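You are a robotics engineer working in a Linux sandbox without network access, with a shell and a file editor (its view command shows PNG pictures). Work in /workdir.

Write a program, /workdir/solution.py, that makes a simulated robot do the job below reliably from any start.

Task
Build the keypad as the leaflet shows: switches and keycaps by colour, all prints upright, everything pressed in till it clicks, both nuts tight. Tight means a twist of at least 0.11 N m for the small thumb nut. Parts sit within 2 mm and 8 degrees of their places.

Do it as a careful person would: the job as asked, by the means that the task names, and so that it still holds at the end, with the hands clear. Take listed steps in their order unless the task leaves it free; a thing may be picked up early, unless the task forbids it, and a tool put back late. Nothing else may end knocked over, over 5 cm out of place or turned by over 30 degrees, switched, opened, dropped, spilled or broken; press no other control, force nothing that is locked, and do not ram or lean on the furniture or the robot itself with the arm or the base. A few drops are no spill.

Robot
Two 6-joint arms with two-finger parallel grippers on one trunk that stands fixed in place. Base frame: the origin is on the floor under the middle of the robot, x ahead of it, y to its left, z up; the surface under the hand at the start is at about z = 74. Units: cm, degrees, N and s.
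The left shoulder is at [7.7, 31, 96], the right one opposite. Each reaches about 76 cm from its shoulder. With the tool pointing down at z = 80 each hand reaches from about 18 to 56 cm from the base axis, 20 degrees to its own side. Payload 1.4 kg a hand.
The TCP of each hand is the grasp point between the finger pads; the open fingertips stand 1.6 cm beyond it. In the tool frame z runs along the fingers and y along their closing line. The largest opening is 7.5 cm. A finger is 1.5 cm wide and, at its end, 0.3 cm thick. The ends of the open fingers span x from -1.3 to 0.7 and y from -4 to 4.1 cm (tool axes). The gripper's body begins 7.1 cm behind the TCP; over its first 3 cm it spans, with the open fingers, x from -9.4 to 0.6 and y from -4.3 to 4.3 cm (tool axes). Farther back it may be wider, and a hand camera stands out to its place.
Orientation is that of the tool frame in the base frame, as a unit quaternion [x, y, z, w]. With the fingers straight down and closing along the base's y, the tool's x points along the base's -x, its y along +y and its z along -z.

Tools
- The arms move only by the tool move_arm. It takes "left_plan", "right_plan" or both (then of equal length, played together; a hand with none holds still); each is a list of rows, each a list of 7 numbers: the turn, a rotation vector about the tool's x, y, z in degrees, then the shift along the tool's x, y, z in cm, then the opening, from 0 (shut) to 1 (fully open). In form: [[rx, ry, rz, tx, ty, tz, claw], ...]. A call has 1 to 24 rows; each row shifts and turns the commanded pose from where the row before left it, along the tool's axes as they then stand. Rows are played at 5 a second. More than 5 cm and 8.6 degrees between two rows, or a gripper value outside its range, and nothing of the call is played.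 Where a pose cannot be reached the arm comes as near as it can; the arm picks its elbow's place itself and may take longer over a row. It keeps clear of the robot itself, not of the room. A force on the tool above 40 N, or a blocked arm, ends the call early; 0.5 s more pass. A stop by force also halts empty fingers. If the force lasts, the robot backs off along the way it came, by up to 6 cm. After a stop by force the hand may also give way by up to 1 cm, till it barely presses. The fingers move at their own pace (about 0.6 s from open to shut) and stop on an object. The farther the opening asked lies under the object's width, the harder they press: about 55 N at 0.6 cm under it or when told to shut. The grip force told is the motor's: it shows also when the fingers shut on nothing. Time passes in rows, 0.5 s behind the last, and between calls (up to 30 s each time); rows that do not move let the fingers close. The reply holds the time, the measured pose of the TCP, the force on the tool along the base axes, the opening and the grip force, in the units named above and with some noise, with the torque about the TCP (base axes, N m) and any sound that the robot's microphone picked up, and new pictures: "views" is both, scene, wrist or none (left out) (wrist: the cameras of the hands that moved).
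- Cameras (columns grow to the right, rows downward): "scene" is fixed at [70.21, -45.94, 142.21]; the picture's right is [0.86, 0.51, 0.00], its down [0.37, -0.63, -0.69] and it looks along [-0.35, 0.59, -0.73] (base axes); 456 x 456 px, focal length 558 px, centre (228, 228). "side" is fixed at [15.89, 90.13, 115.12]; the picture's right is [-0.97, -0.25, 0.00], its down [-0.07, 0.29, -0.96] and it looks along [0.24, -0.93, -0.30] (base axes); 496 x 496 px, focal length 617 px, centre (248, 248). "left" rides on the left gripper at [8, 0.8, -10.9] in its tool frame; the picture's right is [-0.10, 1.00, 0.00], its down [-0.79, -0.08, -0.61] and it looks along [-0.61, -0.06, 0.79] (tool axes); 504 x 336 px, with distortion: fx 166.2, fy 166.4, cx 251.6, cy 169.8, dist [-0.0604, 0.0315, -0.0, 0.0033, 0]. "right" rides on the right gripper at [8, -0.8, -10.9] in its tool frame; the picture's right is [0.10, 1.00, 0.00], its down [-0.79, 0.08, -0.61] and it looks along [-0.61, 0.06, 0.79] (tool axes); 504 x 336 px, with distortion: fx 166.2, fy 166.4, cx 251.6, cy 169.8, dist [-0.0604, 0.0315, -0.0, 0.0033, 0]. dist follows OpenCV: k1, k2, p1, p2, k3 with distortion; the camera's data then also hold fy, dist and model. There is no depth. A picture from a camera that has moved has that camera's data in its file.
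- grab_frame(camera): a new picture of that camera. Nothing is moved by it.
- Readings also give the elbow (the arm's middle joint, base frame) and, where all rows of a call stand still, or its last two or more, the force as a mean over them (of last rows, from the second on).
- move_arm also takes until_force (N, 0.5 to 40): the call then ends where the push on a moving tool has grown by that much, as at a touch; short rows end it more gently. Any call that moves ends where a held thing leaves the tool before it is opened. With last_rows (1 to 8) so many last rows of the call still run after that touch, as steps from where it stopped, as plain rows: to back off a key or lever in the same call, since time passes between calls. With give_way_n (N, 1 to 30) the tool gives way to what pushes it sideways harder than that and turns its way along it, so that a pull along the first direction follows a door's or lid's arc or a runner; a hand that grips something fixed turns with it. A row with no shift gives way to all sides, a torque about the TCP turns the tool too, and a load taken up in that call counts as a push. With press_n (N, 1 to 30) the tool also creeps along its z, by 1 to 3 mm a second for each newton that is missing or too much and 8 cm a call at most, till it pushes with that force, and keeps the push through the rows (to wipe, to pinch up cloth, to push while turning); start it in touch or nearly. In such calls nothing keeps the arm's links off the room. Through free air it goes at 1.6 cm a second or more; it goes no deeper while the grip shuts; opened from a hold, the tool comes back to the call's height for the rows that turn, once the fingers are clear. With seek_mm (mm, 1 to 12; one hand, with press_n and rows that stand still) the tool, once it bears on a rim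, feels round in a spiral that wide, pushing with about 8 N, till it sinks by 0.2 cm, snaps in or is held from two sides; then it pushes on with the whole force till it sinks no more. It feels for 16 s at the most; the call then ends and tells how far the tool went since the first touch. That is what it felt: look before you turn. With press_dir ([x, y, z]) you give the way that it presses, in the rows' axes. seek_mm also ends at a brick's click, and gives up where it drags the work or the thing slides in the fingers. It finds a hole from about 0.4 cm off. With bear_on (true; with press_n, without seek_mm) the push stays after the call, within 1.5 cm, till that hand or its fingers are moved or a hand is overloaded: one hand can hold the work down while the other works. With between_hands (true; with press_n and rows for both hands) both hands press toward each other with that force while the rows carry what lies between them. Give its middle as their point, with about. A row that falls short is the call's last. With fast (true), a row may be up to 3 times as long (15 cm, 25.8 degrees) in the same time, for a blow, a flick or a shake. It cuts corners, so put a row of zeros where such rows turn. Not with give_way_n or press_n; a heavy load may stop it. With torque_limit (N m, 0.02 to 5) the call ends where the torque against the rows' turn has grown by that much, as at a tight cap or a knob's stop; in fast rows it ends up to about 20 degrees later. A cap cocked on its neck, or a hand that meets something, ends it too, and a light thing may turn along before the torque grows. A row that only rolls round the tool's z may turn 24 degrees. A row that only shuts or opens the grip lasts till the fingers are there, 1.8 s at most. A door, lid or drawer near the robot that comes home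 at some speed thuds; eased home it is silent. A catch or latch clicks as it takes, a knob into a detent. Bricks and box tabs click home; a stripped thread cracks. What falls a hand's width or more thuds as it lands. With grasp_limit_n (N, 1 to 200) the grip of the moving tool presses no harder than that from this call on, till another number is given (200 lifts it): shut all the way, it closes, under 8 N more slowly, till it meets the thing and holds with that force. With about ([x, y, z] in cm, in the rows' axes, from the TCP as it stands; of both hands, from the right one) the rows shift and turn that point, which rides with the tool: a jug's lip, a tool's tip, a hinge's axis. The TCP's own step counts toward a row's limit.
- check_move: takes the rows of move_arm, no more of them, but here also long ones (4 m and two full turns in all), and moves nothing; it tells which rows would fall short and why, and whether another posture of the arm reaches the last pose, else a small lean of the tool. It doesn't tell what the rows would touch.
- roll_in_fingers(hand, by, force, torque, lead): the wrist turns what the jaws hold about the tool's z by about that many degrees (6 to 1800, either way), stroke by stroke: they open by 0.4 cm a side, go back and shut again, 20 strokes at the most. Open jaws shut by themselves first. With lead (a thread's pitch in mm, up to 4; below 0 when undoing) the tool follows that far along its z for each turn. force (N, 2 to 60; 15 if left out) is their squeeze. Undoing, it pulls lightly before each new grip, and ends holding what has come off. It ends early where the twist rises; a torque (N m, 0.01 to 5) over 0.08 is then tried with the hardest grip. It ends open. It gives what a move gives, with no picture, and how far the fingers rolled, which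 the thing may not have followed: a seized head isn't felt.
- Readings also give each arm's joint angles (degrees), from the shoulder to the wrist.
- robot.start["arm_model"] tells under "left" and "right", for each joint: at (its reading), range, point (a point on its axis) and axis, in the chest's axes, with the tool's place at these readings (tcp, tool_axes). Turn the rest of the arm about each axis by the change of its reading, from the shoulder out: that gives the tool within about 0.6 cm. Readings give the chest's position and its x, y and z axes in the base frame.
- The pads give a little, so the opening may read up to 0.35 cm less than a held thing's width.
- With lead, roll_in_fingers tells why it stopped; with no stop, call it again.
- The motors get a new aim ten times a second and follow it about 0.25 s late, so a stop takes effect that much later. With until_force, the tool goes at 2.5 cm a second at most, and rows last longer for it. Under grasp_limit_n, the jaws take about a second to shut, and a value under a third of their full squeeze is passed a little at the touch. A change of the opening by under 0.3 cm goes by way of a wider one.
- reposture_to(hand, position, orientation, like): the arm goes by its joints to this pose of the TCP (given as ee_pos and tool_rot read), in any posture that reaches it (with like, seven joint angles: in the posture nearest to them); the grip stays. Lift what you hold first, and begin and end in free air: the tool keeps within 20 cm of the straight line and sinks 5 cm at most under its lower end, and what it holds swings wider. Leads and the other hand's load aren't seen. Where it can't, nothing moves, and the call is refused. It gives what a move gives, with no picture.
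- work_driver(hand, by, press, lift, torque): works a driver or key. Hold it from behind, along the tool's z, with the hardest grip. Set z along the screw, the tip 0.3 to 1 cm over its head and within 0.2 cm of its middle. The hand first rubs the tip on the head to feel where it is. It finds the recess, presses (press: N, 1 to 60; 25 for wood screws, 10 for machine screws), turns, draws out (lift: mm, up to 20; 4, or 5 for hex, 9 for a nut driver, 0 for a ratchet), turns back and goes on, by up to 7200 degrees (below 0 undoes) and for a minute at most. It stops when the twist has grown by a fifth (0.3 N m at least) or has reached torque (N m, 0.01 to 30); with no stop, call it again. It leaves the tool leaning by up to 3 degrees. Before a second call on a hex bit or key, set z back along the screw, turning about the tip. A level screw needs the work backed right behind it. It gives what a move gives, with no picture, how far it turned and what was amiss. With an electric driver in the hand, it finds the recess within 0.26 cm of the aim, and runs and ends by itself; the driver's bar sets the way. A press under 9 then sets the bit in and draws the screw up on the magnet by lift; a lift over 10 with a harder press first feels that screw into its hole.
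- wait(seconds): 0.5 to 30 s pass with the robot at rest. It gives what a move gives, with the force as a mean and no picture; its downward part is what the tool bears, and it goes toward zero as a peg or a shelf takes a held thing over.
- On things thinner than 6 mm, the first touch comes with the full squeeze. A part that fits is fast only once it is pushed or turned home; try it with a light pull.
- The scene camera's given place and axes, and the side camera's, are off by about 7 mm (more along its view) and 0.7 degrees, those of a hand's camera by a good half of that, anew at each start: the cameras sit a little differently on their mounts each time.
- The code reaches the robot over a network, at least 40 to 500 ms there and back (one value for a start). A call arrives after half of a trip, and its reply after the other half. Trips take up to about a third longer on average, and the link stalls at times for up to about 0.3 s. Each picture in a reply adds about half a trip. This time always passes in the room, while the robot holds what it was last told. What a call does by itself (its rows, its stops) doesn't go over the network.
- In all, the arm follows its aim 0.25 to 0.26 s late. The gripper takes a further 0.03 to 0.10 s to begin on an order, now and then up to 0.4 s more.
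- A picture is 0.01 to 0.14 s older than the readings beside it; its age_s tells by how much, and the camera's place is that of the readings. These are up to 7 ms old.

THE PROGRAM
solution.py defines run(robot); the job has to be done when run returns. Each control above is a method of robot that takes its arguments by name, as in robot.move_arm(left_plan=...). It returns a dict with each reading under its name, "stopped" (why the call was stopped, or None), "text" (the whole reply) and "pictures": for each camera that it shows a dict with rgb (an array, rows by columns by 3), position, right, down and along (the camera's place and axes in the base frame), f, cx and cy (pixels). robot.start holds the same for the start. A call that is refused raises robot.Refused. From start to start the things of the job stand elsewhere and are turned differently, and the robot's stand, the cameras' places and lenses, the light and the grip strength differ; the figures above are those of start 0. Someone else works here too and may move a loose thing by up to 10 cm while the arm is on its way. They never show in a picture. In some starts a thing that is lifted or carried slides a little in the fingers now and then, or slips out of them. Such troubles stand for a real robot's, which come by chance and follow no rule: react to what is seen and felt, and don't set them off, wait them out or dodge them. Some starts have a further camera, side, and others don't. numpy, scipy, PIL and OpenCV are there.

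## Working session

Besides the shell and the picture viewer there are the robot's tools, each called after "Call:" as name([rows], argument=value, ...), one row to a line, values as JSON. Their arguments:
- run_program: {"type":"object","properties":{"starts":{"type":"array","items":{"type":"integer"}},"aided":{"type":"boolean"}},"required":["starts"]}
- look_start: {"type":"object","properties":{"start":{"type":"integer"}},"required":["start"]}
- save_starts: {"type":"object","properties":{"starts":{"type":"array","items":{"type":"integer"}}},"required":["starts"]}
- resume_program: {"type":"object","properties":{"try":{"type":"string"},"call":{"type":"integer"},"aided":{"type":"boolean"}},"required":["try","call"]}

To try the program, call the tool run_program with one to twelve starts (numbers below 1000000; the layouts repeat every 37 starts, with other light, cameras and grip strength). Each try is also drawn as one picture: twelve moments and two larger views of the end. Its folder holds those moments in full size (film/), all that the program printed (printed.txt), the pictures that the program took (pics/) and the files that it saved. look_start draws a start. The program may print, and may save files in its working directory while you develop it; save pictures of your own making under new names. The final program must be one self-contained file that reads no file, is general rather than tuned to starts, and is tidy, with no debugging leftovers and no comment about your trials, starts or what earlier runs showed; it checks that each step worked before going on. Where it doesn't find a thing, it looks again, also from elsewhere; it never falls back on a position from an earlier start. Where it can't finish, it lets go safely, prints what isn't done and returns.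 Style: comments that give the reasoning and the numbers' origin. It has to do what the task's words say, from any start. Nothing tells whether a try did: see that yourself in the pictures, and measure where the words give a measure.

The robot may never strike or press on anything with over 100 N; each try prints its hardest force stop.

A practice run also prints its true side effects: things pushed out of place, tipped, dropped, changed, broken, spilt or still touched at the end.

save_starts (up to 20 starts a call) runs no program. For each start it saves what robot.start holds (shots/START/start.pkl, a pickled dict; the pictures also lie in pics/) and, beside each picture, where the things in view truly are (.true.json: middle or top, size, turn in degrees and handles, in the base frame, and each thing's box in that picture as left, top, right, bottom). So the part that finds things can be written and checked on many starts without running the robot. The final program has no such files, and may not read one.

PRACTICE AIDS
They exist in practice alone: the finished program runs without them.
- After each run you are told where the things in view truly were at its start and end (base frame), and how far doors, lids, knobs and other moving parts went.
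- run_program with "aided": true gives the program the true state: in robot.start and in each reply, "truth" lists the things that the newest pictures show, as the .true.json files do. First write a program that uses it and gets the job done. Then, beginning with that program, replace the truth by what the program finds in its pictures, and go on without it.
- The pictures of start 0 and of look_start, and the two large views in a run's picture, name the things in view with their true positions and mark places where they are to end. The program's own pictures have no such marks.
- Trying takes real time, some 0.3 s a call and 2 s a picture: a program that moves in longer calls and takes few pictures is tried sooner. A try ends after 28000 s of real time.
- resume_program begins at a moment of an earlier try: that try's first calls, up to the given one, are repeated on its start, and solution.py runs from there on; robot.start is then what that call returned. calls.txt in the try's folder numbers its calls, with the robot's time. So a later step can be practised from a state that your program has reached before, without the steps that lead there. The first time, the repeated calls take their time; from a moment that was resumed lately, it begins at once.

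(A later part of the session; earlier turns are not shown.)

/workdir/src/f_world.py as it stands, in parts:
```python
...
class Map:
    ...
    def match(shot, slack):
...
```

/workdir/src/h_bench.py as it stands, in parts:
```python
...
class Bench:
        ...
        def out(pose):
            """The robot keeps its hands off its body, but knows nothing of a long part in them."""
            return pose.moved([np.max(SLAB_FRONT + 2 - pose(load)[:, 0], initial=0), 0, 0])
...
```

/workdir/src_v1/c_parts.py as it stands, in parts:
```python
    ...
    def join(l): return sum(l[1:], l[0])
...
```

```bash
cd /workdir; for s in 24 31; do echo == $s; grep  "SCREW\|turned\|back \[\|stopped" runs/026_start$s/log.txt | grep -v '!!' | cut -c1-125 | sed -n 19,34p; done; echo; grep  "SCREW\|turned\|back \[\|stopped" runs/026_start53/log.txt | grep -v '!!' | cut -c1-125 | head -22; grep -n "class Fit" -A32 src/d_shot.py | head -60
```

```text
== 24
   back [-0.03  0.01  0.02] offset [ 0.11 -0.07  0.44]
  stopped 2016 stopped in row 7 (left hand): the torque grew by the amount asked; the commanded pose is now the measured one 
  twist stopped in row 4 (left hand): the torque grew by the amount asked; the commanded pose is now the measured one T [0.05
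SCREW right 0 240 [n 242 t 442 real 859 cpu 53 loose 0]
   turned 232 w 1.43 [ 0.16 -0.01  0.04] -0.56 T [-0.1, 0.03, 0.02]  [n 253 t 463 real 888 cpu 54 loose 0]
   back [ 0.55 -0.18 -0.06] offset [0.  0.  0.3]
  stopped 232 None T [0.02, 0.02, 0.01]  [n 255 t 468 real 892 cpu 54 loose 0]
SCREW right 0 240 [n 259 t 471 real 899 cpu 55 loose 0]
   turned 464 w 1.43 [ 0.2  -0.16  0.21] -0.80 T [-0.09, 0.03, 0.04]  [n 267 t 487 real 926 cpu 55 loose 0]
   back [ 0.72 -0.13  0.02] offset [0.  0.  0.3]
  stopped 464 None T [-0.02, -0.01, -0.03]  [n 269 t 492 real 932 cpu 55 loose 0]
SCREW right 0 240 [n 273 t 495 real 939 cpu 57 loose 0]
   turned 696 w 1.43 [ 0.23 -0.18  0.18] -0.54 T [0.02, -0.06, 0.02]  [n 286 t 516 real 970 cpu 58 loose 0]
   back [ 0.7  -0.1   0.02] offset [0.  0.  0.3]
  stopped 696 None T [-0.01, 0.02, -0.01]  [n 288 t 521 real 974 cpu 58 loose 0]
SCREW right 0 240 [n 292 t 524 real 981 cpu 59 loose 0]
== 31
   turned 2016 w 1.43 [-0.01 -0.02  0.13] -0.41 T [-0.09, -0.02, 0.02]  [n 211 t 403 real 704 cpu 38 loose 0]
   back [ 0.09 -0.06  0.  ] offset [0.09 0.09 0.4 ]
  stopped 2016 stopped in row 7 (left hand): the torque grew by the amount asked; the commanded pose is now the measured one 
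  twist stopped in row 4 (left hand): the torque grew by the amount asked; the commanded pose is now the measured one T [0.02
SCREW right 0 240 [n 276 t 507 real 868 cpu 46 loose 0]
   turned 232 w 1.44 [ 0.21 -0.3   0.4 ] -1.18 T [0.0, -0.01, 0.06]  [n 283 t 523 real 908 cpu 47 loose 0]
   back [-0.9   0.32  0.17] offset [0.  0.  0.3]
  stopped 232 None T [0.02, -0.01, -0.08]  [n 285 t 528 real 920 cpu 47 loose 0]
SCREW right 0 240 [n 289 t 532 real 930 cpu 48 loose 0]
   turned 464 w 1.42 [0.03 0.04 0.26] -0.70 T [-0.02, 0.01, 0.0]  [n 301 t 553 real 961 cpu 48 loose 0]
   back [-0.85  0.32  0.24] offset [0.  0.  0.3]
  stopped 464 None T [0.03, 0.01, -0.02]  [n 303 t 558 real 971 cpu 48 loose 0]
SCREW right 0 240 [n 307 t 561 real 981 cpu 50 loose 0]
   turned 696 w 1.42 [0.07 0.02 0.39] -0.86 T [0.03, -0.03, 0.01]  [n 318 t 581 real 1007 cpu 50 loose 0]
   back [-0.94  0.32  0.24] offset [0.  0.  0.3]
  stopped 696 None T [-0.02, -0.01, 0.01]  [n 320 t 586 real 1016 cpu 50 loose 0]

SCREW left 0 240 [n 187 t 317 real 471 cpu 57 loose 0]
   turned 232 w 1.40 [ 0.1   0.21 -0.04] -0.52 T [-0.02, 0.01, -0.01]  [n 195 t 337 real 506 cpu 58 loose 0]
   back [ 0.02  0.01 -0.1 ] offset [0.  0.  0.3]
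   turned 464 w 1.40 [ 0.09  0.22 -0.09] -0.37 T [0.03, 0.05, 0.06]  [n 200 t 352 real 539 cpu 58 loose 0]
   back [ 0.18 -0.14  0.06] offset [0.01 0.01 0.24]
   turned 696 w 1.40 [0.12 0.25 0.02] -0.01 T [-0.04, 0.05, -0.01]  [n 205 t 366 real 570 cpu 58 loose 0]
   back [ 0.07  0.06 -0.  ] offset [ 0.12 -0.08  0.28]
   turned 928 w 1.42 [ 0.02  0.14 -0.04] -0.16 T [-0.08, -0.06, 0.07]  [n 210 t 380 real 603 cpu 58 loose 0]
   back [-0.08  0.03  0.02] offset [ 0.16 -0.04  0.27]
   turned 1160 w 1.42 [0.05 0.23 0.01] -0.37 T [-0.06, 0.07, -0.03]  [n 215 t 395 real 636 cpu 58 loose 0]
   back [ 0.03 -0.07 -0.07] offset [ 0.12 -0.02  0.28]
   turned 1392 w 1.42 [ 0.06  0.17 -0.07] -0.52 T [0.01, 0.07, 0.03]  [n 220 t 409 real 675 cpu 58 loose 0]
   back [-0.   -0.06  0.05] offset [ 0.13 -0.07  0.24]
   turned 1624 w 1.42 [0.03 0.14 0.07] -0.16 T [-0.09, -0.02, 0.01]  [n 225 t 424 real 715 cpu 58 loose 0]
   back [-0.01  0.1  -0.09] offset [ 0.13 -0.1   0.27]
   turned 1856 w 1.42 [-0.04  0.12 -0.05] -0.61 T [-0.05, 0.01, 0.03]  [n 230 t 438 real 755 cpu 58 loose 0]
   back [-0.08 -0.05  0.06] offset [ 0.13 -0.04  0.21]
   turned 2088 w 1.39 [0.01 0.13 0.03] -0.52 T [-0.03, -0.15, 0.0]  [n 236 t 458 real 820 cpu 58 loose 0]
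   back [-0.01 -0.09  0.  ] offset [ 0.08 -0.07  0.25]
  stopped 2088 stopped in row 24 (left hand): the torque grew by the amount asked; the commanded pose is now the measured one
  twist stopped in row 8 (left hand): the torque grew by the amount asked; the commanded pose is now the measured one T [0.03
SCREW right 0 240 [n 286 t 544 real 972 cpu 63 loose 0]
104:class Fit:
105-    """A shape's pose, refined until its edges lie on the edges in some pictures.
106-
107-    spread: the prior's standard deviations about the guess (three turns in radians, three shifts
108-    in cm, room axes). reach: how far off the guess may be (pixels). behind: what may hide the shape.
109-    info, pull: what the pictures alone tell of those six numbers. in_view: the part of the edges
110-    that is in clear view, share: the part of those that was found, count: how many that is."""
111-
112-    MIN_STEP = 9.0      # grey levels per pixel; the grain stays below it
113-    EDGE_SD = 0.45      # pixels; more than one sample's scatter, as neighbours err alike
114-
115-    def __init__(self, shots, shape, guess, spread, reach=3.0, behind=None):
116-        self.pose, self.info, self.share, self.count, self.in_view = guess, np.zeros((6, 6)), 0.0, 0, 0.0
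117-        prior = np.diag(np.asarray(spread, float) ** -2)
118-        for k, r in enumerate(r for r in (12, 9, 9, 6, 6, 4.5, 3, 3, 2, 1.5, 1.5) if r <= reach):
119-            if k % 3 == 0:
120-                samples = [shape.seen_from(self.pose.inv()(shot.pose.p)) for shot in shots]
121-                whole = sum(map(len, samples))
122-                if behind is not None:
123-                    samples = [s[~behind.hides(self.pose(s[:, :3]), shot.pose.p, -0.12)] for s, shot in zip(samples, shots)]
124-            rows = np.vstack([np.zeros((0, 8)), *[self.measure(shot, s, r) for s, shot in zip(samples, shots)]])
125-            if len(rows) < 5:
126-                return
127-            J, offset, strength = rows[:, :6], rows[:, 6], rows[:, 7]
128-            found = strength > self.MIN_STEP
129-            pull, step = prior @ guess.minus(self.pose), np.zeros(6)
130-            for width in (0.6, 0.3, 0.2, 0.2):
131-                weight = found * np.minimum(1, strength / 30) / (1 + ((offset - J @ step) / (width * r)) ** 2)
132-                self.info = (J.T * weight) @ J / self.EDGE_SD ** 2
133-                step = np.linalg.solve(self.info + prior, (J.T * weight) @ offset / self.EDGE_SD ** 2 + pull)
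134-            self.pose = self.pose.nudged(step)
135-        self.pull = (J.T * weight) @ (offset - J @ step) / self.EDGE_SD ** 2
136-        self.count = int(np.sum(found & (abs(offset - J @ step) < 0.7)))
```

```bash
cd /workdir; python - <<'E'
import re,glob
for d in sorted(glob.glob('runs/026_start*')):
    L=open(d+'/log.txt').read().split('\n'); cur=None; out=[]
    for l in L:
        if l.startswith('PART'):
            if cur and out: print(d[-2:],cur,' '.join(out[-16:]))
            cur=l.split()[1] if ' cap ' in l else None; out=[]
        if not cur: continue
        m=re.match(r'   (ref|tap) aim \[(.*?)\] at \[(.*?)\]',l)
        if m:
            a=[float(x) for x in m[3].split()]; out.append(f"{'R' if m[1]=='ref' else ''}{a[2]*100:.0f}"+('*' if 'snap' in l else '')+('!' if 'pop' in l else ''))
        elif 'press sunk' in l: out.append('P'+l.split()[2]+('*' if 'snap' in l else '')+('!' if 'pop' in l else ''))
        elif 'press 13' in l: out.append('P13'+('*' if 'snap' in l else '')+('!' if 'pop' in l else ''))
        elif l.startswith('  IN'): out.append('IN')
        elif l.startswith('   poke'): out.append('k'+l.split()[1]+('*' if 'snap' in l else '')+('!' if 'pop' in l else ''))
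        elif l.startswith('     ..') and 'pop' in l: out.append('(pop '+l.split()[1]+')')
        elif l.startswith('KEYS'): 
            print(d[-2:],cur,' '.join(out[-16:])); cur=None
E
```

```text
14 blue -10 -8 -11 -13 -11 -10 -9 -9 -8 R10 -11 -29 IN (pop opened) k8 k14*
14 green -19 -17 -20 -18 -17 -19 -19 -18 -20 R5 -8 -7 -9 -29 IN k8*
14 yellow -12 -10 -12 -12 -13 -12 -12 -14 -14 R9 -12 -14 -30 IN k8 k14*
17 blue R11 -9 -26 P0.19 P13* IN
17 green R-24 R-6 -25 P0.21 P13* IN
17 yellow -10 -12 R-9 7 6 9 7 -12 -12 -9 -11 -10 -12 -9 -10 -12
17 yellow R-22 R-8 -6 -22 P0.20 P13 IN k8 k14*
22 blue R-0 -28 IN k8 k14 k20
22 green R18 -26 IN k8 k14*
22 yellow R-2 -29 IN k8*
24 blue R0 -26 IN k8*
24 green -16 -14 -20 -18 R-1 -5 -11 -18! -15 -18 -18 -16 -24* IN k8 k14*
24 yellow -8 -9 -8 -9 -6 -8 -7 -5 -6 -6 -7 R12 -27 IN k8 k14*
28 blue 16 17 17 R15 -11 -8 -14 -9 -5 -5 -7 -6 -14! -25* IN k8*
28 green -14 -14 -13 -13 -13 -14 -14 -14 -14 -13 -14 R5 -28 IN k8 k14*
28 yellow -11 -12 -9 -10 -10 -11 -11 -10 -11 -12 -10 R6 -27 IN k8 k14*
31 blue R10 -29 P0.21 P13* IN
31 green -11 -12 -10 -12 -12 -10 -10 -11 -11 -9 -11 R7 -31 P0.22 P13* IN
31 yellow R3 -30 P0.24 P13* IN
47 blue R-26* R17 18 19 13 -27 P0.46 IN k8 k14 k20
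47 green -15 -13 R-6 -14 -14 -16 -14 -15 -13 -15 -11 -14 -15 -13 -12 -12
47 green R8 -11 -33 P0.29 P13* IN (pop eased) k8 k14 k20
47 yellow -11 -10 R-12 -9 -10 -10 -11 -9 -10 -10 -10 -12 -9 -8 -10 -8
53 blue R-21 R-21 -10 -10 -11 -11 7 -22* P0.14 IN
53 green R-2 -25 P0.18 P13* IN
53 yellow R-23 R-2 -24 P0.24 P13* IN
71 blue R12* -7 -11 -11 -11 -32 P0.26 IN k8*
71 green R9 -14 -27 P0.29 P13* IN
71 yellow -5 -7 -6 -9 -8 -8 -5 -8 -6 -4 -9 -8 R13 -30 P0.36* IN
74 blue -7 -6 -7 -6 -5 -7 -6 -10 R16 -11 -9 -8 -28 IN (pop opened) k8*
74 green -8 -5 R9 -5 -6 -6 -5 -4 -3 -5 -7 -5 -3 -25 IN k8*
81 blue R-18 -36* P0.39 IN
81 green R-16 -8 -7 -23 P0.28 P13*! IN (pop pressed) k8 k14 k20
81 yellow R-1 -24 P0.25 P13* IN k8 k14 k20! (pop pressed)
```

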